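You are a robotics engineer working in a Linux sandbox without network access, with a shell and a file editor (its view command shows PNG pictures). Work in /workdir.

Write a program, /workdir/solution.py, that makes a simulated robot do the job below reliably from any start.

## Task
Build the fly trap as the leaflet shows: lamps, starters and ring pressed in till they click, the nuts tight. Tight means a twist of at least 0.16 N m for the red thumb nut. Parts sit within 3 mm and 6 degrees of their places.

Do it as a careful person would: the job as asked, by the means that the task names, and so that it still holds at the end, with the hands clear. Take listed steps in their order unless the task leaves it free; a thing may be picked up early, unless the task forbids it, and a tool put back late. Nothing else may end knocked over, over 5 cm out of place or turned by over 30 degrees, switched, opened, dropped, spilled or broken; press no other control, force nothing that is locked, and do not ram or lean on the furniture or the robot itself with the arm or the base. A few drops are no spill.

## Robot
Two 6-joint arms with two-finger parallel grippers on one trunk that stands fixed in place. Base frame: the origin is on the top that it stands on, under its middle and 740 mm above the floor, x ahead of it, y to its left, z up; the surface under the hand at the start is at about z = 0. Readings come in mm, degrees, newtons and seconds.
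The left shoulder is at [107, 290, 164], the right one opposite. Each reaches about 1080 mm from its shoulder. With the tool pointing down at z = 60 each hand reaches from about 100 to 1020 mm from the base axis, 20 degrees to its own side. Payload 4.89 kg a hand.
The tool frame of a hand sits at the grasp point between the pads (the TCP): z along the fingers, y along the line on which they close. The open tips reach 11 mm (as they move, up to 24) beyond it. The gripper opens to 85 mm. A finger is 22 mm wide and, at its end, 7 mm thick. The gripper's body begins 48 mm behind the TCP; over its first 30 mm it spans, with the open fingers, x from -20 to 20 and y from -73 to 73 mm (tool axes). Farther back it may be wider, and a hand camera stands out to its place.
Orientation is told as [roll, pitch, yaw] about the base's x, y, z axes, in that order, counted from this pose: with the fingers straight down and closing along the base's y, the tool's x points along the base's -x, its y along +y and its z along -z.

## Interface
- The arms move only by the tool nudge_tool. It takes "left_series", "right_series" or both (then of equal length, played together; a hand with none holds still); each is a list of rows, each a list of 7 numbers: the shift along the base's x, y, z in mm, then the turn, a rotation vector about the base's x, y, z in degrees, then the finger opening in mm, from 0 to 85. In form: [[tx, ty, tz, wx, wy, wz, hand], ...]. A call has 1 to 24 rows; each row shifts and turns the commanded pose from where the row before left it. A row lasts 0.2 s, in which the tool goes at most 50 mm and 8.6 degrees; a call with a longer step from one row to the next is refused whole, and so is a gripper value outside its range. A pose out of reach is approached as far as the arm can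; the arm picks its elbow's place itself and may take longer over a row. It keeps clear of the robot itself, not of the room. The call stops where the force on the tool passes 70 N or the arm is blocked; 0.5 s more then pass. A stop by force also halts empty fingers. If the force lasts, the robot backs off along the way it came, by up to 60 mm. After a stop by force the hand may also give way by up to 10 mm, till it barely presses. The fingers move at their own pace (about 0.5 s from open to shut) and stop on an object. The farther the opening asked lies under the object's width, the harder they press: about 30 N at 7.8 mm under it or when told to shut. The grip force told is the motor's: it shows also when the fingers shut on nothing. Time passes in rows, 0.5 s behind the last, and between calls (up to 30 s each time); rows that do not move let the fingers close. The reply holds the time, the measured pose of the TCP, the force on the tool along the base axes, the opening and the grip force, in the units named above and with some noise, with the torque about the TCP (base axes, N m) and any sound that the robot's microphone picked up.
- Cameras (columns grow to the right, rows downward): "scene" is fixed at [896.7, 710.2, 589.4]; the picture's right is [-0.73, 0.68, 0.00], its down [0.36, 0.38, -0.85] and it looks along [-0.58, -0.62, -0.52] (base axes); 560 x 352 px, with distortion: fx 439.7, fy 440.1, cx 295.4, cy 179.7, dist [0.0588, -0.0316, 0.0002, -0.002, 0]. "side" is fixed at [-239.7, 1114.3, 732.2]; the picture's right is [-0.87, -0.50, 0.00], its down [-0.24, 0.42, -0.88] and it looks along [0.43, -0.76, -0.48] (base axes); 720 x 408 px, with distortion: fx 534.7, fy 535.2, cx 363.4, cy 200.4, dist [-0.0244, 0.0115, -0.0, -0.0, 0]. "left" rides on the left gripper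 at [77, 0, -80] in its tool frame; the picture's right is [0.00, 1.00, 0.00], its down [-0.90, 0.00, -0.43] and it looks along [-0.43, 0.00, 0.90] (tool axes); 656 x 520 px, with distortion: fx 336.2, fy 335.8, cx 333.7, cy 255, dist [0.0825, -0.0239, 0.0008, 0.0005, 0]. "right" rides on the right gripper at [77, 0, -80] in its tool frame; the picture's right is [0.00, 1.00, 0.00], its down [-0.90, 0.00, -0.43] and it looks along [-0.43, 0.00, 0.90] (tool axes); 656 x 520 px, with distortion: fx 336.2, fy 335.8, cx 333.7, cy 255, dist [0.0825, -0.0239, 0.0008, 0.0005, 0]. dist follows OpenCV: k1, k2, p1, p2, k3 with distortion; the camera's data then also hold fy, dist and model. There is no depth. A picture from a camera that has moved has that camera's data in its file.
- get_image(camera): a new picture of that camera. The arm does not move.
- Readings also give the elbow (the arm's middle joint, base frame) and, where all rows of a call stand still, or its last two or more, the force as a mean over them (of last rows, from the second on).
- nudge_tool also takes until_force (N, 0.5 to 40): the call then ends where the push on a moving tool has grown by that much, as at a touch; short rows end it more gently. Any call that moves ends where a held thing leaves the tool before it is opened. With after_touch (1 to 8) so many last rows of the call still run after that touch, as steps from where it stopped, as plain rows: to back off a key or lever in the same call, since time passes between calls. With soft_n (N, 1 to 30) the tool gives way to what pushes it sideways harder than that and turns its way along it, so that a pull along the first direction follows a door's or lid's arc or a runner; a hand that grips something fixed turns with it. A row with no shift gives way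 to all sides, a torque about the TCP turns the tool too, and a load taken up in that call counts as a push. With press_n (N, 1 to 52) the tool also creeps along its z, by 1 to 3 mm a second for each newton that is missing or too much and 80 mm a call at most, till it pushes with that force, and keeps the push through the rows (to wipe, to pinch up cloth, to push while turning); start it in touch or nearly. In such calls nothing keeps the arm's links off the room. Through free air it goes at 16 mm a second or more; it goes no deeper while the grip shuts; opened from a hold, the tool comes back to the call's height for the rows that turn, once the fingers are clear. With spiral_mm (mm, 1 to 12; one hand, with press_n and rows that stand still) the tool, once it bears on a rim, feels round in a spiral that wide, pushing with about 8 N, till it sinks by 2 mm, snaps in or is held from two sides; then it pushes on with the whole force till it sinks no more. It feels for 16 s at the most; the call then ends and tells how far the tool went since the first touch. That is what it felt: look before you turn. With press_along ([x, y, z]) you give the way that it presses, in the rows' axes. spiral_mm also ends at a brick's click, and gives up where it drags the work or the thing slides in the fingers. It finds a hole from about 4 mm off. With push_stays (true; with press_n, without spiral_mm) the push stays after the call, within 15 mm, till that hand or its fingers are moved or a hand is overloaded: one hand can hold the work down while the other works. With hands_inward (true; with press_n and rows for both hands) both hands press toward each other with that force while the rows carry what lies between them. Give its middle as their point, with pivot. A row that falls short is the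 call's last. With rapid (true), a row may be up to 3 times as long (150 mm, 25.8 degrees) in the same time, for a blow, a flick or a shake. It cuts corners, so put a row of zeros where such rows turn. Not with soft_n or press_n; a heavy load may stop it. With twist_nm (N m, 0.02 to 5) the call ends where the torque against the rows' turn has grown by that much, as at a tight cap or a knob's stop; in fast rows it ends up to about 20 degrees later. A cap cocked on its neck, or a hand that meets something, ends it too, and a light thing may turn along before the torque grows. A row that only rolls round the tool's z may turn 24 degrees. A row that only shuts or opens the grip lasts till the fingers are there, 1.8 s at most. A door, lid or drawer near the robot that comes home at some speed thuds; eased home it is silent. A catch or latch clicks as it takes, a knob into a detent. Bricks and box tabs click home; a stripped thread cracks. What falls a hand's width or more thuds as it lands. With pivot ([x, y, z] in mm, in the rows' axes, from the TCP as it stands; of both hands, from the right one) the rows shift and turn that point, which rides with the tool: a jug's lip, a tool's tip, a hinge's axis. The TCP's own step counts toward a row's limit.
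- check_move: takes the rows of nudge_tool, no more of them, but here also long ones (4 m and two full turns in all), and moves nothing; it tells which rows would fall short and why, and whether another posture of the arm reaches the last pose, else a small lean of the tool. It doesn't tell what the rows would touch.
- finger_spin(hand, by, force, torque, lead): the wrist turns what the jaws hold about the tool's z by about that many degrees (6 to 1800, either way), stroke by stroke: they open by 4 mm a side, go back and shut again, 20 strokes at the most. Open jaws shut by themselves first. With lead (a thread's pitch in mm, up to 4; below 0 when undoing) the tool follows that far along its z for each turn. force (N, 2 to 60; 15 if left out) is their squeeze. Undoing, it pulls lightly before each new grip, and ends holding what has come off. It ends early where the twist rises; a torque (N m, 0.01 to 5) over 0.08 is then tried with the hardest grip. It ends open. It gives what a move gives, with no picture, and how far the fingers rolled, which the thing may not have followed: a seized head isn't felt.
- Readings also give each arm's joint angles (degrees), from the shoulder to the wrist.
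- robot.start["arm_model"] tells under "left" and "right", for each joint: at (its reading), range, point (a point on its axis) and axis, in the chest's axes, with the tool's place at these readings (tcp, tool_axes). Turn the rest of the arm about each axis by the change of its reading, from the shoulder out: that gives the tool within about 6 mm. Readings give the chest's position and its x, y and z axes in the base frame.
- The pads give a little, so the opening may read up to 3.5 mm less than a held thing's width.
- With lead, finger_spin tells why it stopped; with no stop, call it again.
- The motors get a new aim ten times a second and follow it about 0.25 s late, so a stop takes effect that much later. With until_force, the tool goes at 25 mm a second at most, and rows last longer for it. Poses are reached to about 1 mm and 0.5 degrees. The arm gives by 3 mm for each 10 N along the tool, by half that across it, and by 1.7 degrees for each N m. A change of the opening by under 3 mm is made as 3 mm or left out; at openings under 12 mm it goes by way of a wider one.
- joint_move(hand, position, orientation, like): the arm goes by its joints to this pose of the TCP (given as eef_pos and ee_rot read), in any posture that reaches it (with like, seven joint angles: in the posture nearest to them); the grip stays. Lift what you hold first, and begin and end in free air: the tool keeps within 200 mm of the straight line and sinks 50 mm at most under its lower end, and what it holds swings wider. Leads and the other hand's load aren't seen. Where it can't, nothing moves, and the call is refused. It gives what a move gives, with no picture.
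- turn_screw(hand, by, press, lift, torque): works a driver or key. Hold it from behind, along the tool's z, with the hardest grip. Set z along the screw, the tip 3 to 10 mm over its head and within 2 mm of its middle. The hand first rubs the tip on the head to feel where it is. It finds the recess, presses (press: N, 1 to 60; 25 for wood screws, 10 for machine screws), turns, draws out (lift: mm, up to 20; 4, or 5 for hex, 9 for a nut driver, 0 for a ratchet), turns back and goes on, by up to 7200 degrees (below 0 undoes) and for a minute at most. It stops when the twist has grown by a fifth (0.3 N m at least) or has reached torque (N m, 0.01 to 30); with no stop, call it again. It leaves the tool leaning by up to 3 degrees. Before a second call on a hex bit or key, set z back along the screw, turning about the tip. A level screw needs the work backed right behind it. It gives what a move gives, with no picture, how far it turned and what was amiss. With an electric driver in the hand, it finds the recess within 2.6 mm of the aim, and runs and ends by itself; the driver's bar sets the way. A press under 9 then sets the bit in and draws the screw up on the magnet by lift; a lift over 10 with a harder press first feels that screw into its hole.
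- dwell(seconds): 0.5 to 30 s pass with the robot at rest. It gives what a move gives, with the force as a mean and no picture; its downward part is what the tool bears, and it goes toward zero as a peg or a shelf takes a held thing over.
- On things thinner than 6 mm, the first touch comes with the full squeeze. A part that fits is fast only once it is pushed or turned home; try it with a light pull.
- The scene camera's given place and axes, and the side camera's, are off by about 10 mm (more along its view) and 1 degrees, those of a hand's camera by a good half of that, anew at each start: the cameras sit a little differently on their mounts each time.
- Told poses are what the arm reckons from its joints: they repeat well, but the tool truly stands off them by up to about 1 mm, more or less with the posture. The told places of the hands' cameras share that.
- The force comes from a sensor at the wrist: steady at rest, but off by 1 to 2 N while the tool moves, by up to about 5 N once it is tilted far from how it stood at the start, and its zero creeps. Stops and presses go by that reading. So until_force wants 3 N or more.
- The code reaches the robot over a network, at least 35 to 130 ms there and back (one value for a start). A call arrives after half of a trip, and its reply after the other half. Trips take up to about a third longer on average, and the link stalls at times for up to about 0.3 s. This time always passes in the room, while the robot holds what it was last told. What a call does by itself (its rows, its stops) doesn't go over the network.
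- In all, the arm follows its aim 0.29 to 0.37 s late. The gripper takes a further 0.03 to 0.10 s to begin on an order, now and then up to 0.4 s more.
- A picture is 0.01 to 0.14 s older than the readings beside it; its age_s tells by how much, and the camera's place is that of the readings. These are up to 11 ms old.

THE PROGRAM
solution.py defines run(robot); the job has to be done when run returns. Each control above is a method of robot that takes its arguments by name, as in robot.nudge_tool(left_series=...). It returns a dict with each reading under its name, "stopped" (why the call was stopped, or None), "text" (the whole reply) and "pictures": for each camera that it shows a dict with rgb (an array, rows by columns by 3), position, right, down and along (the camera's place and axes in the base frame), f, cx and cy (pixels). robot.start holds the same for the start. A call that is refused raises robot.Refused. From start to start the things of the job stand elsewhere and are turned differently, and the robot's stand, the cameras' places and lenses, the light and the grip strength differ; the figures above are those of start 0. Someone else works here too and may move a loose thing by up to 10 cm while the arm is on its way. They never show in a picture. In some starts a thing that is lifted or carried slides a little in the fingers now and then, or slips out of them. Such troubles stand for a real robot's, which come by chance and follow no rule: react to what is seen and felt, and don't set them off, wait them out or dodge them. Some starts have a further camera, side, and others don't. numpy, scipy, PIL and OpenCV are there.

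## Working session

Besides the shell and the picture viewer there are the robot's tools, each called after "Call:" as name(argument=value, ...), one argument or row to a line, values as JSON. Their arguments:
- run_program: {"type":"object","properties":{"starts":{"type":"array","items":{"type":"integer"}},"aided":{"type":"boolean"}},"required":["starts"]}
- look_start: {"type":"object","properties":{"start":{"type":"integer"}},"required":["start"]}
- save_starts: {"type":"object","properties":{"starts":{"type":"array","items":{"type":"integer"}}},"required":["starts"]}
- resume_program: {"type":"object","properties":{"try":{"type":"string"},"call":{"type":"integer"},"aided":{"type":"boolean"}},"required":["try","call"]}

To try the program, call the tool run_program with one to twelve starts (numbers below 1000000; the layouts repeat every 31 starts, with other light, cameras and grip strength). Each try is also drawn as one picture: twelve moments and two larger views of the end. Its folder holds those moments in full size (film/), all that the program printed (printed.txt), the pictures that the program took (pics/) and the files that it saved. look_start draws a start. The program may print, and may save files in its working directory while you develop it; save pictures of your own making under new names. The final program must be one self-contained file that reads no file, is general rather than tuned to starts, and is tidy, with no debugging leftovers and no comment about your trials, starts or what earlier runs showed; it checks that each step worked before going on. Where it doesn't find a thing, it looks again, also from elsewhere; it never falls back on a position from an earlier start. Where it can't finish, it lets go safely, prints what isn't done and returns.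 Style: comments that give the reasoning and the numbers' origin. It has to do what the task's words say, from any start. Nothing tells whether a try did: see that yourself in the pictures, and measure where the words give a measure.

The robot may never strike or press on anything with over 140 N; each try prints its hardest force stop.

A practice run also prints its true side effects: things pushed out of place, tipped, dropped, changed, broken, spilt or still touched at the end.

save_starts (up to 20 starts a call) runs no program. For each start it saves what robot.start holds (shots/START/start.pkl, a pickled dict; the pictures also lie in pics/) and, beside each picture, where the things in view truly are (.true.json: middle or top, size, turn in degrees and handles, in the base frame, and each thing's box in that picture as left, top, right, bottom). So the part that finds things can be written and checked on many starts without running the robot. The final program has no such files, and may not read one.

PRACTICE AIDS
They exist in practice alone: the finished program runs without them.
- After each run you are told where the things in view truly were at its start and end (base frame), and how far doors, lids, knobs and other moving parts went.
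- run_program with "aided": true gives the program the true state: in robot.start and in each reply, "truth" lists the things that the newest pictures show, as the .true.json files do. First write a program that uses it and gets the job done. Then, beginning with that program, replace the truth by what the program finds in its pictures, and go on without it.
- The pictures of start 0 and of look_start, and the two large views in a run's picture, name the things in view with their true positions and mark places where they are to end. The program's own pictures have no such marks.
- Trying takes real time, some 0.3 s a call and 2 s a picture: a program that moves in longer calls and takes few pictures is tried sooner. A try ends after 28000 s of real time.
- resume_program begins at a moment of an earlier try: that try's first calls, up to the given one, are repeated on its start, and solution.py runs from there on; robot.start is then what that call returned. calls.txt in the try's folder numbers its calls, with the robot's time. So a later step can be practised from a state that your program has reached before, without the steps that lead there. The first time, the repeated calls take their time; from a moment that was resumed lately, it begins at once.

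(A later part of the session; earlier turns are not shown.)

```bash
cd /workdir && wc -l src/*.py && cat src/a_geometry.py src/b_edges.py
```

```text
   136 src/a_geometry.py
   286 src/b_edges.py
   132 src/c_shapes.py
   116 src/d_body.py
   173 src/e_arms.py
   230 src/f_paths.py
   157 src/g_finding.py
   157 src/h_survey.py
   108 src/i_holds.py
   192 src/j_picking.py
    75 src/k_watching.py
   209 src/l_seating.py
   140 src/m_clearing.py
   166 src/n_job.py
  2277 total
import itertools
import math

import cv2
import numpy as np
from scipy.ndimage import maximum_filter
from scipy.optimize import least_squares
from scipy.spatial.transform import Rotation

# ----------------------------------------------------------------------------
# Poses (4 x 4 matrices, mm and degrees) and boxes
# ----------------------------------------------------------------------------
X, Y, Z = np.eye(3)
inv = np.linalg.inv
norm = np.linalg.norm


def frame(position=(0, 0, 0), axes=None):
    pose = np.eye(4)
    pose[:3, 3] = position
    if axes is not None:
        pose[:3, :3] = axes
    return pose


def shift(x=0.0, y=0.0, z=0.0):
    return frame((x, y, z))


def turn(x=0.0, y=0.0, z=0.0):
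    """Pose turned by this rotation vector."""
    return frame(axes=cv2.Rodrigues(np.radians([x, y, z], dtype=float))[0])


def displaced(values):
    """Pose from three shifts and a rotation vector."""
    return shift(*values[:3]) @ turn(*values[3:6])


def apply(pose, points):
    return np.asarray(points, float) @ pose[:3, :3].T + pose[:3, 3]


def unit(vectors):
    return vectors / np.maximum(norm(vectors, axis=-1, keepdims=True), 1e-9)


def rotation_between(start, end):
    """Rotation vector, in the outer frame, that turns one pose into another."""
    return Rotation.from_matrix(end[:3, :3] @ start[:3, :3].T).as_rotvec(degrees=True)


def heading(vector):
    return math.degrees(math.atan2(vector[1], vector[0]))


def angle_between(a, b):
    return math.degrees(math.acos(np.clip(unit(a) @ unit(b), -1, 1)))


def wrap(angle, period=360.0):
    return (angle + period / 2) % period - period / 2


CORNERS = np.array(list(itertools.product((-1, 1), repeat=3)), float)


class Boxes:
    """Oriented boxes, for both collision and line-of-sight tests."""

    def __init__(self, middles=(), halves=(), axes=None):
        self.middles = np.reshape(middles, (-1, 3)).astype(float)
        self.halves = np.reshape(halves, (-1, 3)).astype(float)
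        self.axes = np.tile(np.eye(3), (len(self), 1, 1)) if axes is None else axes

    @staticmethod
    def spanning(*spans):
        """From (x0, x1, y0, y1, z0, z1) rows."""
        spans = np.reshape(spans, (-1, 3, 2)).astype(float)
        return Boxes(spans.mean(2), abs(spans[..., 1] - spans[..., 0]) / 2)

    def __len__(self):
        return len(self.middles)

    def __add__(self, other):
        return Boxes(np.vstack([self.middles, other.middles]), np.vstack([self.halves, other.halves]),
                     np.vstack([self.axes, other.axes]))

    def __getitem__(self, which):
        return Boxes(self.middles[which], self.halves[which], self.axes[which].reshape(-1, 3, 3))

    def at(self, pose):
        return Boxes(apply(pose, self.middles), self.halves, pose[:3, :3] @ self.axes)

    def grown(self, margin):
        return Boxes(self.middles, np.maximum(self.halves + margin, 0.05), self.axes)

    def corners(self):
        local = CORNERS[None] * self.halves[:, None]
        return (local @ self.axes.transpose(0, 2, 1) + self.middles[:, None]).reshape(-1, 3)

    def local(self, points):
        return (points[None] - self.middles[:, None]) @ self.axes

    def hide(self, eye, points, beyond=1.0):
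        """[box, point]: the box cuts the line of sight (slab test), up to `beyond` times its length."""
        start = self.local(eye[None])
        way = self.local(points) - start
        way = np.where(abs(way) < 1e-9, 1e-9, way)
        one, two = (-self.halves[:, None] - start) / way, (self.halves[:, None] - start) / way
        enter, leave = np.minimum(one, two).max(2), np.maximum(one, two).min(2)
        return (enter < leave) & (enter < beyond) & (leave > 0)

    def gap_to_balls(self, balls):
        """Least distance to balls given as (x, y, z, radius) rows."""
        if not len(self) or not len(balls):
            return math.inf
        outside = abs(self.local(balls[:, :3])) - self.halves[:, None]
        return (norm(np.maximum(outside, 0), axis=2) + np.minimum(outside.max(2), 0) - balls[:, 3]).min()

    def gap(self, other, care=40.0):
        """Least gap to other boxes along the 15 separating axes; at most `care`."""
        if not len(self) or not len(other):
            return care
        i, j = np.nonzero(norm(np.maximum(abs(other.local(self.middles)) - other.halves[:, None], 0), axis=2).T
                          < norm(self.halves, axis=1)[:, None] + care)
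        if not len(i):
            return care
        a, b = self.axes[i].transpose(0, 2, 1), other.axes[j].transpose(0, 2, 1)
        crossed = np.cross(a[:, :, None], b[:, None]).reshape(-1, 9, 3)
        crossed = np.where(norm(crossed, axis=2, keepdims=True) > 1e-3, unit(crossed), a[:, :1])
        tried = np.concatenate([a, b, crossed], axis=1)
        apart = abs(tried @ (self.middles[i] - other.middles[j])[..., None])
        apart -= abs(tried @ self.axes[i]) @ self.halves[i][..., None]
        apart -= abs(tried @ other.axes[j]) @ other.halves[j][..., None]
        return min(care, apart.max(1).min())
# ----------------------------------------------------------------------------
# Shapes and their edges in a picture
# ----------------------------------------------------------------------------
# A tint weighs R, G, B (the table reads 1, 1, 1) so that the inside of an edge scores higher than the
# outside. A fourth entry of 1 accepts an edge of either sense, where the background can be anything.
DARK = (-0.33, -0.34, -0.33, 0)
BRIGHT = (0.33, 0.34, 0.33, 0)
GREY = (0.33, 0.34, 0.33, 1)
GREEN = (-1.0, 1.3, -0.3, 0)
RED = (0.7, -0.7, 0.0, 0)
ORANGE = (0.7, -0.2, -0.5, 0)
YELLOW = (-0.3, 0.8, -0.5, 0)
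BLUE = (-0.8, -0.2, 1.0, 0)


def along_polygon(corners, step):
    """Points about `step` apart on a closed polygon, with the way that it runs there."""
    ways = np.roll(corners, -1, 0) - corners
    lengths = norm(ways, axis=1)
    ends = np.cumsum(lengths)
    count = max(8, int(ends[-1] / step))
    at = (np.arange(count) + 0.5) * ends[-1] / count
    side = np.searchsorted(ends, at)
    tangents = unit(ways[side])
    return corners[side] + tangents * (at - ends[side] + lengths[side])[:, None], tangents


class Hull:
    """The outline of a convex piece. `own` lists the shape's boxes that the piece itself fills."""

    def __init__(self, points, tint, own=()):
        self.points, self.tint, self.own = np.asarray(points, float), tint, own

    def edges(self, eye, step):
        middle = self.points.mean(0)
        ahead = unit(middle - eye)
        right = unit(np.cross(ahead, np.eye(3)[abs(ahead).argmin()]))
        seen = (self.points - eye) @ np.array([right, np.cross(ahead, right), ahead]).T
        if seen[:, 2].min() < 5:
            return np.zeros((3, 0, 3))
        rim = cv2.convexHull((seen[:, :2] / seen[:, 2:] * 1000).astype(np.float32), returnPoints=False).ravel()
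        points, tangents = along_polygon(self.points[rim], step)
        # Stretches that run almost along the line of sight shrink to a dot in the picture.
        normals = np.cross(tangents, unit(points - eye))
        keep = norm(normals, axis=1) > 0.35
        normals = unit(normals) * np.sign(((points - middle) * normals).sum(1))[:, None]
        return points[keep], tangents[keep], normals[keep]


class Tube:
    """Both outlines of a round bar or ring, given points on its middle line."""

    def __init__(self, line, radius, tint, own=()):
        self.line, self.radius, self.tint, self.own = np.asarray(line, float), radius, tint, own

    def edges(self, eye, step):
        tangents = unit(np.gradient(self.line, axis=0))
        normals = np.cross(tangents, unit(self.line - eye))
        keep = norm(normals, axis=1) > 0.2
        keep[np.arange(len(keep)) % max(1, round(step / norm(self.line[1] - self.line[0]))) > 0] = False
        line, tangents, normals = self.line[keep], tangents[keep], unit(normals[keep])
        normals = np.vstack([normals, -normals])
        return np.vstack([line, line]) + normals * self.radius, np.vstack([tangents, tangents]), normals


class Mark:
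    """A closed, flat outline on a face: a hole's rim or a print. It runs anticlockwise as seen from outside."""

    def __init__(self, corners, tint, own=()):
        self.corners, self.tint, self.own = np.asarray(corners, float), tint, own
        self.facing = unit(np.cross(self.corners, np.roll(self.corners, -1, 0)).sum(0))

    def edges(self, eye, step):
        points, tangents = along_polygon(self.corners, step)
        keep = unit(eye - points) @ self.facing > 0.2
        return points[keep], tangents[keep], np.cross(tangents, self.facing)[keep]


def circle(radius, z, x=0.0, y=0.0, count=24):
    angles = np.arange(count) * 2 * math.pi / count
    return np.c_[x + radius * np.cos(angles), y + radius * np.sin(angles), np.full(count, z)]


def rectangle(half_x, half_y, z, x=0.0, y=0.0, radius=0.0):
    arcs = circle(radius, z, count=12)[[[0, 1, 2, 3], [3, 4, 5, 6], [6, 7, 8, 9], [9, 10, 11, 0]]]
    signs = np.array([[1, 1, 0], [-1, 1, 0], [-1, -1, 0], [1, -1, 0]])
    points = arcs + (signs * [half_x - radius, half_y - radius, 0] + [x, y, 0])[:, None]
    return points.reshape(-1, 3) if radius else points[:, 0]


def block(half_x, half_y, z0, z1, radius=0.0, x=0.0, y=0.0):
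    """Corner points of a box whose edges are rounded by `radius`."""
    levels = [(z0, 1.0), (z0 + 0.3 * radius, 0.3), (z0 + radius, 0.0),
              (z1 - radius, 0.0), (z1 - 0.3 * radius, 0.3), (z1, 1.0)] if radius else [(z0, 0), (z1, 0)]
    return np.vstack([rectangle(half_x - k * radius, half_y - k * radius, z, x, y, radius * (1 - k))
                      for z, k in levels])


def lathe(*profile, x=0.0, y=0.0):
    """Points of a round body from (radius, z) pairs."""
    return np.vstack([circle(radius, z, x, y) for radius, z in profile])


def upright(z0, z1, x=0.0, y=0.0):
    return np.linspace((x, y, z0), (x, y, z1), int(z1 - z0) + 1)


class Shape:
    """What a thing looks like (pieces) and the room that it takes (boxes)."""

    def __init__(self, pieces, boxes):
        self.pieces, self.boxes = pieces, boxes

    def edges(self, eye, step):
        """Points, tangents, outward normals and tints of the edges that the shape itself leaves in view."""
        found = []
        for piece in self.pieces:
            points, tangents, normals = piece.edges(eye, step)
            others = self.boxes[[k for k in range(len(self.boxes)) if k not in piece.own]]
            # An outline that has more of the shape right behind it doesn't show the tint's contrast.
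            behind = 1.0 if isinstance(piece, Mark) else 9.0
            keep = ~others.hide(eye, points + 0.7 * normals, behind).any(0)
            found.append(np.c_[points, tangents, normals, np.tile(piece.tint, (len(points), 1))][keep])
        found = np.vstack(found)
        return found[:, :3], found[:, 3:6], found[:, 6:9], found[:, 9:]


class Shot:
    """A hand camera's picture, with colours scaled so that the grey table reads about 1, 1, 1."""

    def __init__(self, picture, eye, tool, opening):
        self.eye, self.tool, self.opening = eye, tool, opening
        self.lens = np.array([[picture["f"], 0, picture["cx"]],
                              [0, picture.get("fy", picture["f"]), picture["cy"]], [0, 0, 1.0]])
        self.distortion = np.array(picture.get("dist", np.zeros(5)), float)
        rgb = picture["rgb"].astype(np.float32)
        some = rgb[::4, ::4].reshape(-1, 3)
        greyish = some[(some.min(1) > 0.62 * some.max(1)) & (some.min(1) > 40)]
        white = np.median(greyish, 0) if len(greyish) > 200 else np.full(3, 90.0)
        self.rgb = cv2.GaussianBlur(rgb / white.astype(np.float32), (0, 0), 0.6)
        self.height, self.width = rgb.shape[:2]

    def pixels(self, seen):
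        """Pixels of points given in the camera's frame (OpenCV's lens model)."""
        depth = np.maximum(seen[..., 2], 1e-3)
        # Beyond a slope of 1.5 a point is far outside the picture, where the polynomial folds back.
        x, y = np.clip(seen[..., 0] / depth, -1.5, 1.5), np.clip(seen[..., 1] / depth, -1.5, 1.5)
        k1, k2, p1, p2, k3 = self.distortion
        r2 = np.minimum(x * x + y * y, 2.0)
        radial = 1 + r2 * (k1 + r2 * (k2 + r2 * k3))
        u = x * radial + 2 * p1 * x * y + p2 * (r2 + 2 * x * x)
        v = y * radial + p1 * (r2 + 2 * y * y) + 2 * p2 * x * y
        return np.stack([u * self.lens[0, 0] + self.lens[0, 2], v * self.lens[1, 1] + self.lens[1, 2]], -1)

    def project(self, points):
        return self.pixels(apply(inv(self.eye), points))

    def rays(self, pixels):
        flat = cv2.undistortPoints(np.reshape(pixels, (-1, 1, 2)).astype(float), self.lens, self.distortion)
        return np.c_[flat.reshape(-1, 2), np.ones(len(flat))] @ self.eye[:3, :3].T

    def on_level(self, pixels, z):
        rays = self.rays(pixels)
        return self.eye[:3, 3] + rays * (z - self.eye[2, 3]) / np.minimum(rays[:, 2:], -1e-3)

    def inside(self, pixels, border):
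        return ((pixels > border) & (pixels < np.array([self.width, self.height]) - 1 - border)).all(-1)

    def colours(self, pixels):
        pixels = pixels.astype(np.float32)
        return cv2.remap(self.rgb, pixels[..., 0], pixels[..., 1], cv2.INTER_CUBIC, borderMode=cv2.BORDER_REPLICATE)


class Trace:
    """A shape's edge points in one shot, each with the edge strength found along its normal."""
    STEP = 0.5    # px between samples along a normal

    def __init__(self, shot, shape, place, blinds, values, reach):
        self.shot, self.place = shot, place
        seen_from = place(values)
        eye = inv(seen_from)[:3, 3]
        spacing = 3.0 * max(norm(shape.boxes.middles.mean(0) - eye), 80.0) / shot.lens[0, 0]
        points, tangents, normals, tints = shape.edges(eye, spacing)
        seen = apply(seen_from, points)
        pixels = shot.pixels(seen)
        keep = shot.inside(pixels, 4) & (seen[:, 2] > 20) & ~blinds.hide(np.zeros(3), seen).any(0)
        self.points, self.start, tints = points[keep], pixels[keep], tints[keep]
        along = unit(self.pixels(values, tangents[keep] * 0.1) - self.start)
        outward = self.pixels(values, normals[keep] * 0.1) - self.start
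        self.normals = unit(outward - along * (outward * along).sum(1, keepdims=True))
        self.offsets = np.arange(-reach, reach + 0.01, self.STEP)
        self.strength = np.zeros((len(self.points), len(self.offsets)))
        if len(self.points):
            wider = np.arange(-reach - 1, reach + 1.01, self.STEP)
            spots = self.start[:, None] + self.normals[:, None] * wider[:, None]
            colours = sum(shot.colours(spots + k * along[:, None]) for k in (-1, 0, 1)) / 3
            # In the shade the same edge has less contrast, so it counts up to twice.
            level = (colours * tints[:, None, :3]).sum(2) / np.clip(colours.max(2).max(1, keepdims=True), 0.5, 1)
            fall = level[:, :-4] + level[:, 1:-3] - level[:, 3:-1] - level[:, 4:]
            self.strength = np.where(tints[:, 3:] > 0, abs(fall), fall) / 2

    def pixels(self, values, offsets=0.0):
        return self.shot.pixels(apply(self.place(values), self.points + offsets))

    def moved(self, values):
        """How far each point has moved along its normal since the trace was taken."""
        return ((self.pixels(values) - self.start) * self.normals).sum(1)

    def edges(self, spread):
        """Offset of the likeliest edge for each point, to a fraction of a pixel, and a weight of 0 to 1."""
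        s = self.strength
        peaks = np.zeros(s.shape, bool)
        peaks[:, 1:-1] = (s[:, 1:-1] >= s[:, :-2]) & (s[:, 1:-1] > s[:, 2:])
        merit = np.where(peaks, clearness(s) * np.exp(-0.5 * (self.offsets / spread) ** 2), 0)
        best, rows = np.clip(merit.argmax(1), 1, s.shape[1] - 2), np.arange(len(s))
        before, top, after = s[rows, best - 1], s[rows, best], s[rows, best + 1]
        fraction = np.clip(0.5 * (before - after) / np.minimum(before - 2 * top + after, -1e-6), -0.5, 0.5)
        return self.offsets[best] + fraction * self.STEP, np.where(merit.max(1) > 0, clearness(top), 0)


def clearness(strength):
    """0 for grain (under 0.03 of the table's brightness), rising toward 1 for a plain edge."""
    above = np.maximum(strength - 0.03, 0)
    return above / (above + 0.08)


class Fit:
    """Moves shapes until their edges lie on those in the pictures.

    A job is (shot, shape, place, blinds): place(values) is the shape's pose in the camera's frame, and blinds
    are the boxes, in that frame, that may hide it. `sigma` says how far each value may stray from 0.
    `sweep` maps a few values to (range, step) for a first exhaustive search, which steps over false edges.
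    """
    EDGE_NOISE = 1.0    # px; neighbouring points share their errors, so this is well above one point's scatter

    def __init__(self, jobs, sigma, sweep=None, start=None):
        self.jobs, self.sigma = jobs, np.array(sigma, float)
        self.values = np.zeros(len(sigma)) if start is None else np.array(start, float)
        self.count, self.share, self.shares, self.doubt = 0, 0.0, [0.0] * len(jobs), self.sigma
        if sweep:
            self.search(sweep)
        for reach in (4.0, 3.0, 2.0, 2.0):
            self.refine(reach)

    def trace(self, reach):
        return [Trace(*job, self.values, reach) for job in self.jobs]

    def slopes(self, traces):
        here = np.concatenate([t.moved(self.values) for t in traces])
        nudged = [np.concatenate([t.moved(self.values + step) for t in traces])
                  for step in 0.01 * np.eye(len(self.values))]
        return here, (np.array(nudged) - here).T / 0.01

    def search(self, sweep):
        slopes = self.slopes(self.trace(1.0))[1][:, list(sweep)]
        if not len(slopes):
            return
        widest = norm(slopes * [span for span, _ in sweep.values()], axis=1)
        reach = float(min(40, math.ceil(np.percentile(widest, 90)) + 2))
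        merit = clearness(np.vstack([t.strength for t in self.trace(reach)])).astype(np.float32)
        merit = cv2.GaussianBlur(merit, (7, 1), 1.2)
        grid = np.array(list(itertools.product(*[np.linspace(-span, span, 2 * round(span / step) + 1)
                                                 for span, step in sweep.values()])))
        some = np.arange(0, len(merit), 1 + len(merit) // 300)
        columns = np.rint((grid @ slopes[some].T + reach) / Trace.STEP).astype(int)
        scores = merit[some, np.clip(columns, 0, merit.shape[1] - 1)].mean(1)
        scores -= 0.01 * ((grid / [span for span, _ in sweep.values()]) ** 2).sum(1)
        self.values[list(sweep)] += grid[scores.argmax()]

    def refine(self, reach):
        traces = self.trace(reach)
        found = [t.edges(reach / 1.5) for t in traces]
        targets, weights = (np.concatenate(column) for column in zip(*found))
        self.count = len(targets)
        if self.count < 5:
            return
        for _ in range(3):
            here, slopes = self.slopes(traces)
            trust = weights / (1 + ((targets - here) / (reach / 4)) ** 2) ** 2 / self.EDGE_NOISE ** 2
            stiffness = slopes.T @ (slopes * trust[:, None]) + np.diag(self.sigma ** -2.0)
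            self.values += np.linalg.solve(stiffness, slopes.T @ (trust * (targets - here))
                                           - self.values / self.sigma ** 2)
        matched = [(abs(at - t.moved(self.values)) < 1.0) & (weight > 0.25) for t, (at, weight) in zip(traces, found)]
        self.shares = [m.mean() if len(m) else 0.0 for m in matched]
        self.share = np.concatenate(matched).mean()
        self.doubt = np.sqrt(np.diag(inv(stiffness)))
```

```bash
cd /workdir && cat src/c_shapes.py src/d_body.py
```

```text
# ----------------------------------------------------------------------------
# The kit. All sizes were measured on it with the calibrated hand cameras.
# Each part's frame has z up as it stands in the trap, and the origin under its middle.
# The base's x points from the tray's opening to the card, its y along the long side.
# ----------------------------------------------------------------------------
DECK = 45.0
ROD_TOP = 170.0
RODS = [(x, y) for x in (53.0, -53.0) for y in (93.0, -93.0)]
SOCKET_X, LAMP_Y, STARTER_Y, SLOT_X = -8.0, 26.8, 66.0, 27.9
WOOD = (0.6, 0.0, -0.6, 0)


def base_shape():
    marks = [rectangle(8.8, 3.0, DECK, -34.0, (k - 3.5) * 11.73, 2.9) for k in range(8)]    # vents
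    marks += [rectangle(7.05, 8.95, DECK, SOCKET_X, y) for y in (LAMP_Y, -LAMP_Y)]
    marks += [circle(11.5, DECK, SOCKET_X, y) for y in (STARTER_Y, -STARTER_Y)]
    marks += [rectangle(10.4, 10.4, DECK, x, y) for x, y in RODS]
    marks += [rectangle(1.5, 65.7, DECK, SLOT_X)]
    pieces = [Mark(mark, DARK, [0]) for mark in marks] + [Hull(block(70, 110, 27, DECK, 2), BRIGHT, [0])]
    pieces += [Hull(lathe((3, ROD_TOP - 14), (3, ROD_TOP), x=x, y=y), GREY, range(5)) for x, y in RODS]
    rods = [(x - 3, x + 3, y - 3, y + 3, DECK, ROD_TOP) for x, y in RODS]
    return Shape(pieces, Boxes.spanning((-70, 70, -110, 110, 0, DECK), *rods))


def tray_shape():
    box = np.vstack([rectangle(39.2, 43.8, 0.3, radius=4), rectangle(40, 45.1, 17, radius=4)])
    return Shape([Hull(box, ORANGE, [0]), Hull(block(12.8, 6.7, 0.5, 19.7, 1.5, x=-52.8), ORANGE, [1])],
                 Boxes.spanning((-40, 40, -45, 45, 0, 17), (-66, -40, -7, 7, 0, 20)))


def lamp_shape():
    tubes = [Hull(lathe((6, 27.3), (6, 96), (4.2, 100.5), (2.1, 102), y=y), BLUE, [2]) for y in (7.4, -7.4)]
    return Shape([Hull(block(6.7, 8.6, 0, 9.5, 0.7), GREY, [0]), Hull(block(9.2, 18, 9.5, 27.3, 2.5), GREY, [1])]
                 + tubes, Boxes.spanning((-6.5, 6.5, -8.5, 8.5, 0, 9.5), (-9.5, 9.5, -18, 18, 9.5, 27.3),
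                                         (-6, 6, -13.4, 13.4, 27.3, 102)))


def starter_shape():
    return Shape([Hull(lathe((9, 0), (10.55, 1.5), (10.55, 34.5), (9, 36)), GREEN, [0])],
                 Boxes.spanning((-10.5, 10.5, -10.5, 10.5, 0, 36)))


def ring_shape():
    angles = np.radians(np.arange(-50, 231, 4))
    line = np.c_[np.zeros(len(angles)), 13.9 * np.cos(angles), 33 + 13.9 * np.sin(angles)]
    return Shape([Hull(lathe((3.7, 0), (5, 2.5), (5, 13.8)), DARK, [0]),
                  Hull(lathe((8.8, 13.8), (8.8, 18.2)), DARK, [1]), Tube(line, 3.3, DARK, [2])],
                 Boxes.spanning((-5, 5, -5, 5, 0, 13.8), (-8, 8, -8, 8, 13.8, 18.2), (-3.3, 3.3, -16, 16, 19.5, 50)))


def nut_shape():
    bore = (-1.0, 0.0, 0.0, 0)
    return Shape([Hull(lathe((7.5, 0), (11.8, 4), (11.8, 13.9), (10.7, 15)), RED, [0]), Mark(circle(3.3, 15), bore, [0]),
                  Mark(circle(3.3, 0)[::-1], bore, [0])], Boxes.spanning((-11, 11, -11, 11, 0, 15)))


def post_shape():
    side = np.array([[10, -9.5, 0], [10, -2.65, 0], [6, -2.65, 0], [6, 2.65, 0], [10, 2.65, 0], [10, 9.5, 0]])
    section = np.vstack([apply(turn(z=90 * k), side) for k in range(4)])
    ends = [Mark(section + 112 * Z, GREY, [0]), Mark(circle(3.4, 112), DARK, [0]),
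            Mark(section[::-1], GREY, [0]), Mark(circle(3.4, 0)[::-1], DARK, [0])]
    return Shape(ends + [Hull(block(9.9, 9.9, 0, 112), GREY, [0])], Boxes.spanning((-10, 10, -10, 10, 0, 112)))


def panel_shape(thickness, width, height, tint):
    return Shape([Hull(block(thickness / 2, width / 2, 0, height), tint, [0])],
                 Boxes.spanning((-thickness / 2, thickness / 2, -width / 2, width / 2, 0, height)))


def roof_shape():
    pieces = [Hull(block(71.8, 111.8, 0, 4), GREY, [0]), Mark(circle(5.4, 23), DARK, [0, 1])]
    pieces += [Mark(circle(3.5, 4, x, y), DARK, [0]) for x, y in RODS]
    return Shape(pieces, Boxes.spanning((-72, 72, -112, 112, 0, 4), (-22, 22, -60, 60, 4, 23)))


def board_shape(half_x, half_y, height):
    return Shape([Hull(block(half_x, half_y, 0, height, 2), WOOD, [0])],
                 Boxes.spanning((-half_x, half_x, -half_y, half_y, 0, height)))


def easel_shape():
    """The leaflet, 425 x 297 mm, leans back by 30 degrees; its stand fills the room behind.
    Only its lowest 40 mm are looked for, since the rest smears on a map of the table."""
    lean = shift(-11, 0, 5) @ turn(y=30)
    face = Boxes.spanning((-1, 8, -213, 213, -5, 40), (-1, 60, -213, 213, 40, 298)).at(lean)
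    return Shape([Hull(apply(lean, block(0.5, 212.5, 0, 40)), BRIGHT, [0, 2])],
                 face + Boxes.spanning((55, 190, -213, 213, 0, 110)))


SHAPES = {
    "base": base_shape(), "tray": tray_shape(), "lamp": lamp_shape(), "starter": starter_shape(),
    "card": panel_shape(3, 130, 105, YELLOW), "post": post_shape(),
    "wide grille": panel_shape(4, 172, 106, DARK), "narrow grille": panel_shape(4, 92, 106, DARK),
    "roof": roof_shape(), "nut": nut_shape(), "ring": ring_shape(),
    "panel board": board_shape(67.5, 117.6, 22), "post board": board_shape(24.5, 124.4, 17),
    "block": board_shape(19.5, 19.5, 20), "easel": easel_shape(),
}
# The two racks: a board, and where the parts stand in it.
RACKS = {
    "panel rack": [("panel board", shift()), ("card", shift(-18, 0, 6)), ("narrow grille", shift(-54, 61, 6)),
                   ("narrow grille", shift(-54, -61, 6)), ("wide grille", shift(18, 0, 6)),
                   ("wide grille", shift(54, 0, 6))],
    "post rack": [("post board", shift())] + [("post", shift(0, y, 16)) for y in (2, 38, 74, 110)],
}


def rack_shape(kind, tell_tales):
    """A full rack. The board looks the same turned half round; the tell-tale marks on its load don't."""
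    board = SHAPES[RACKS[kind][0][0]]
    return Shape(board.pieces + tell_tales, sum((SHAPES[part].boxes.at(pose) for part, pose in RACKS[kind]), Boxes()))


SHAPES["panel rack"] = rack_shape("panel rack", [Hull(block(1.5, 65, 60, 111, x=-18), YELLOW, range(6))])
SHAPES["post rack"] = rack_shape("post rack", [Mark(rectangle(8, 9, 16, y=y), DARK, [0]) for y in (-35, -95)]
                                 + [Mark(circle(3.4, 128, y=y), DARK, range(5)) for y in (2, 38, 74, 110)])


class Thing:
    """A part or a piece of furniture."""

    def __init__(self, kind, pose, support=None):
        self.kind, self.shape, self.pose = kind, SHAPES[kind], pose
        self.support = support      # the rack that it stands in, or the base once it is built in
        self.rested = pose          # where it last stood or lay
        self.tried = []             # the arms and holds that have been used on it

    def boxes(self):
        return self.shape.boxes.at(self.pose)

    def middle(self):
        corners = self.shape.boxes.corners()
        return apply(self.pose, (corners.min(0) + corners.max(0)) / 2)
# ----------------------------------------------------------------------------
# The robot's body. Link lengths and joint ranges come from robot.start["arm_model"],
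# the gripper's outline from pictures of one hand taken by the other.
# ----------------------------------------------------------------------------
DOWN = np.diag([-1.0, 1.0, -1.0, 1.0])                      # the tool at roll, pitch, yaw 0
MOUNT = shift(77, 0, -80) @ turn(y=-25.5) @ turn(z=90)      # a hand camera's nominal pose in the tool frame
UPPER_ARM, FOREARM, SIDE_STEP, WRIST_LINK, WRIST_TO_TCP = 425.0, 392.0, 134.0, 100.0, 242.0
# A few degrees inside the true ranges. The elbow stops where the wrist comes near the upper arm,
# and the fifth joint stays 25 degrees from its singular ends.
JOINT_LOW = np.array([-165, -90, 10, -60, 25, -170.0])
JOINT_HIGH = np.array([165, 108, 156, 268, 155, 170.0])
# The camera mast between the arms leans back by 13 degrees, and may bear a head.
MAST = (Boxes.spanning((-105, 48, -48, 48, 0, 125), (-200, -40, -70, 70, 760, 900))
        + Boxes.spanning((-22, 22, -22, 22, 0, 760)).at(shift(-5, 0, 110) @ turn(y=-13)))
TABLE_NEAR, TABLE_FAR, TABLE_WIDTH = -50.0, 750.0, 1300.0


def tip_reach(opening):
    """How far the fingertips stand beyond the TCP: they swing on 57.5 mm links, from 11 mm open to 24 mm shut."""
    return math.sqrt(57.5 ** 2 - (opening / 2 - 5.65) ** 2) - 33.1


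def finger_boxes(opening):
    tip, inner = tip_reach(opening), opening / 2
    return Boxes.spanning(*[(-11, 11, s * inner, s * (inner + 13.5), tip - 38, tip) for s in (1, -1)])


def hand_boxes(opening):
    """The gripper behind its fingers: linkage, palm, body, and (last) the camera and the box opposite it."""
    tip, inner = tip_reach(opening), opening / 2
    linkage = [(-19, 19, s * inner, s * (inner + wide), tip - back, tip - front)
               for s in (1, -1) for wide, front, back in ((29, 38, 55), (42, 55, 72))]
    return Boxes.spanning(*linkage, (-20, 20, -73, 73, -100, -48), (-38, 38, -38, 38, -165, -95),
                          (-62, -20, -19, 19, -120, -74), (30, 106, -19, 19, -130, -74))


def pads_shape(opening):
    """The two finger pads as the hand's own camera sees them; their front corners are cut off by 3 mm."""
    tip, inner = tip_reach(opening), opening / 2
    side = [(11, tip - 37.5), (11, tip - 3.5), (10, tip - 1), (7.5, tip)]
    pads = [Hull([(a * x, s * y, z) for x, z in side for a in (1, -1) for y in (inner, inner + 7)], GREY, [k])
            for k, s in enumerate((1, -1))]
    spans = [(-11, 11, s * inner, s * (inner + 7), tip - 38, tip) for s in (1, -1)]
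    spans += [(-10, 10, s * (inner + 7), s * (inner + 14), tip - 38, tip - 3) for s in (1, -1)]
    return Shape(pads, Boxes.spanning(*spans) + hand_boxes(opening)[:4])


def balls_along(start, end, radius):
    count = 2 + int(norm(end - start) / (0.7 * radius))
    return np.c_[np.linspace(start, end, count), np.full(count, radius)]


class Posture:
    """An arm at given joint angles. `sign` is 1 for the left arm and -1 for its mirror image on the right."""

    def __init__(self, sign, joints):
        self.sign, self.joints = sign, np.array(joints, float)
        pan, shoulder, elbow, wrist, bend, roll = self.joints
        swing = turn(z=-sign * pan)
        ahead, inward = swing[:3, 0], -sign * swing[:3, 1]
        pitched = swing @ turn(y=shoulder + elbow - wrist)
        self.tool = pitched @ turn(x=sign * (bend - 90)) @ turn(z=sign * roll) @ DOWN

        def leaning(angle):
            return math.sin(math.radians(angle)) * ahead + math.cos(math.radians(angle)) * Z

        root = np.array([60.0, 420.0 * sign, 164.0])
        knee = root + UPPER_ARM * leaning(shoulder)
        end = knee + FOREARM * leaning(shoulder + elbow)
        link, point = pitched[:3, 0], self.tool[:3, 2]
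        centre = end + SIDE_STEP * inward + WRIST_LINK * link
        self.tool[:3, 3] = centre + WRIST_TO_TCP * point
        # Column, shoulder and upper arm; elbow and forearm; the three wrist housings.
        self.links = [(root - 150 * Z, root + 10 * Z, 66), (root, root + 145 * inward, 62),
                      (root + 138 * inward, knee + 138 * inward, 52),
                      (knee + 145 * inward, knee + 10 * inward, 60), (knee + 7 * inward, end + 7 * inward, 42),
                      (end - 10 * inward, end + SIDE_STEP * inward, 43),
                      (end + SIDE_STEP * inward - 20 * link, centre, 43), (centre - 20 * point, centre + 90 * point, 43)]

    @staticmethod
    def reaching(sign, tool):
        """The elbow-up posture with the tool at this pose, or None."""
        wrist = tool[:3, 3] - WRIST_TO_TCP * tool[:3, 2] - [60.0, 420.0 * sign, 164.0]
        radius = math.hypot(wrist[0], wrist[1])
        if radius < SIDE_STEP + 25:
            return None
        swing = heading(wrist) + sign * math.degrees(math.asin(SIDE_STEP / radius))
        rest = turn(z=-swing) @ tool @ DOWN
        pitch = math.atan2(rest[0, 2], rest[2, 2])
        bend = -math.degrees(math.asin(np.clip(rest[1, 2], -1, 1)))
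        roll = math.degrees(math.atan2(rest[1, 0], rest[1, 1]))
        out = math.sqrt(radius ** 2 - SIDE_STEP ** 2) - WRIST_LINK * math.cos(pitch)
        up = wrist[2] + WRIST_LINK * math.sin(pitch)
        cosine = (out ** 2 + up ** 2 - UPPER_ARM ** 2 - FOREARM ** 2) / (2 * UPPER_ARM * FOREARM)
        if abs(cosine) >= 1:
            return None
        elbow = math.acos(cosine)
        shoulder = math.atan2(out, up) - math.atan2(FOREARM * math.sin(elbow), UPPER_ARM + FOREARM * cosine)
        joints = np.array([wrap(-sign * swing), *np.degrees([shoulder, elbow, shoulder + elbow - pitch]),
                           90 + sign * bend, sign * roll])
        return Posture(sign, joints) if ((joints > JOINT_LOW) & (joints < JOINT_HIGH)).all() else None

    def balls(self, first=0, last=8):
        return np.vstack([balls_along(*link) for link in self.links[first:last]])

    def boxes(self):
        """The links as boxes, to tell what they hide from a camera."""
        starts, ends, radii = (np.array(column, float) for column in zip(*self.links))
        along = unit(ends - starts)
        across = unit(np.cross(along, [0.48, 0.6, 0.64]))
        return Boxes((starts + ends) / 2, np.c_[radii, radii, norm(ends - starts, axis=1) / 2 + radii],
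                     np.stack([across, np.cross(along, across), along], axis=2))


def ball_gap(one, two):
    return (norm(one[:, None, :3] - two[None, :, :3], axis=2) - one[:, None, 3] - two[None, :, 3]).min()
```

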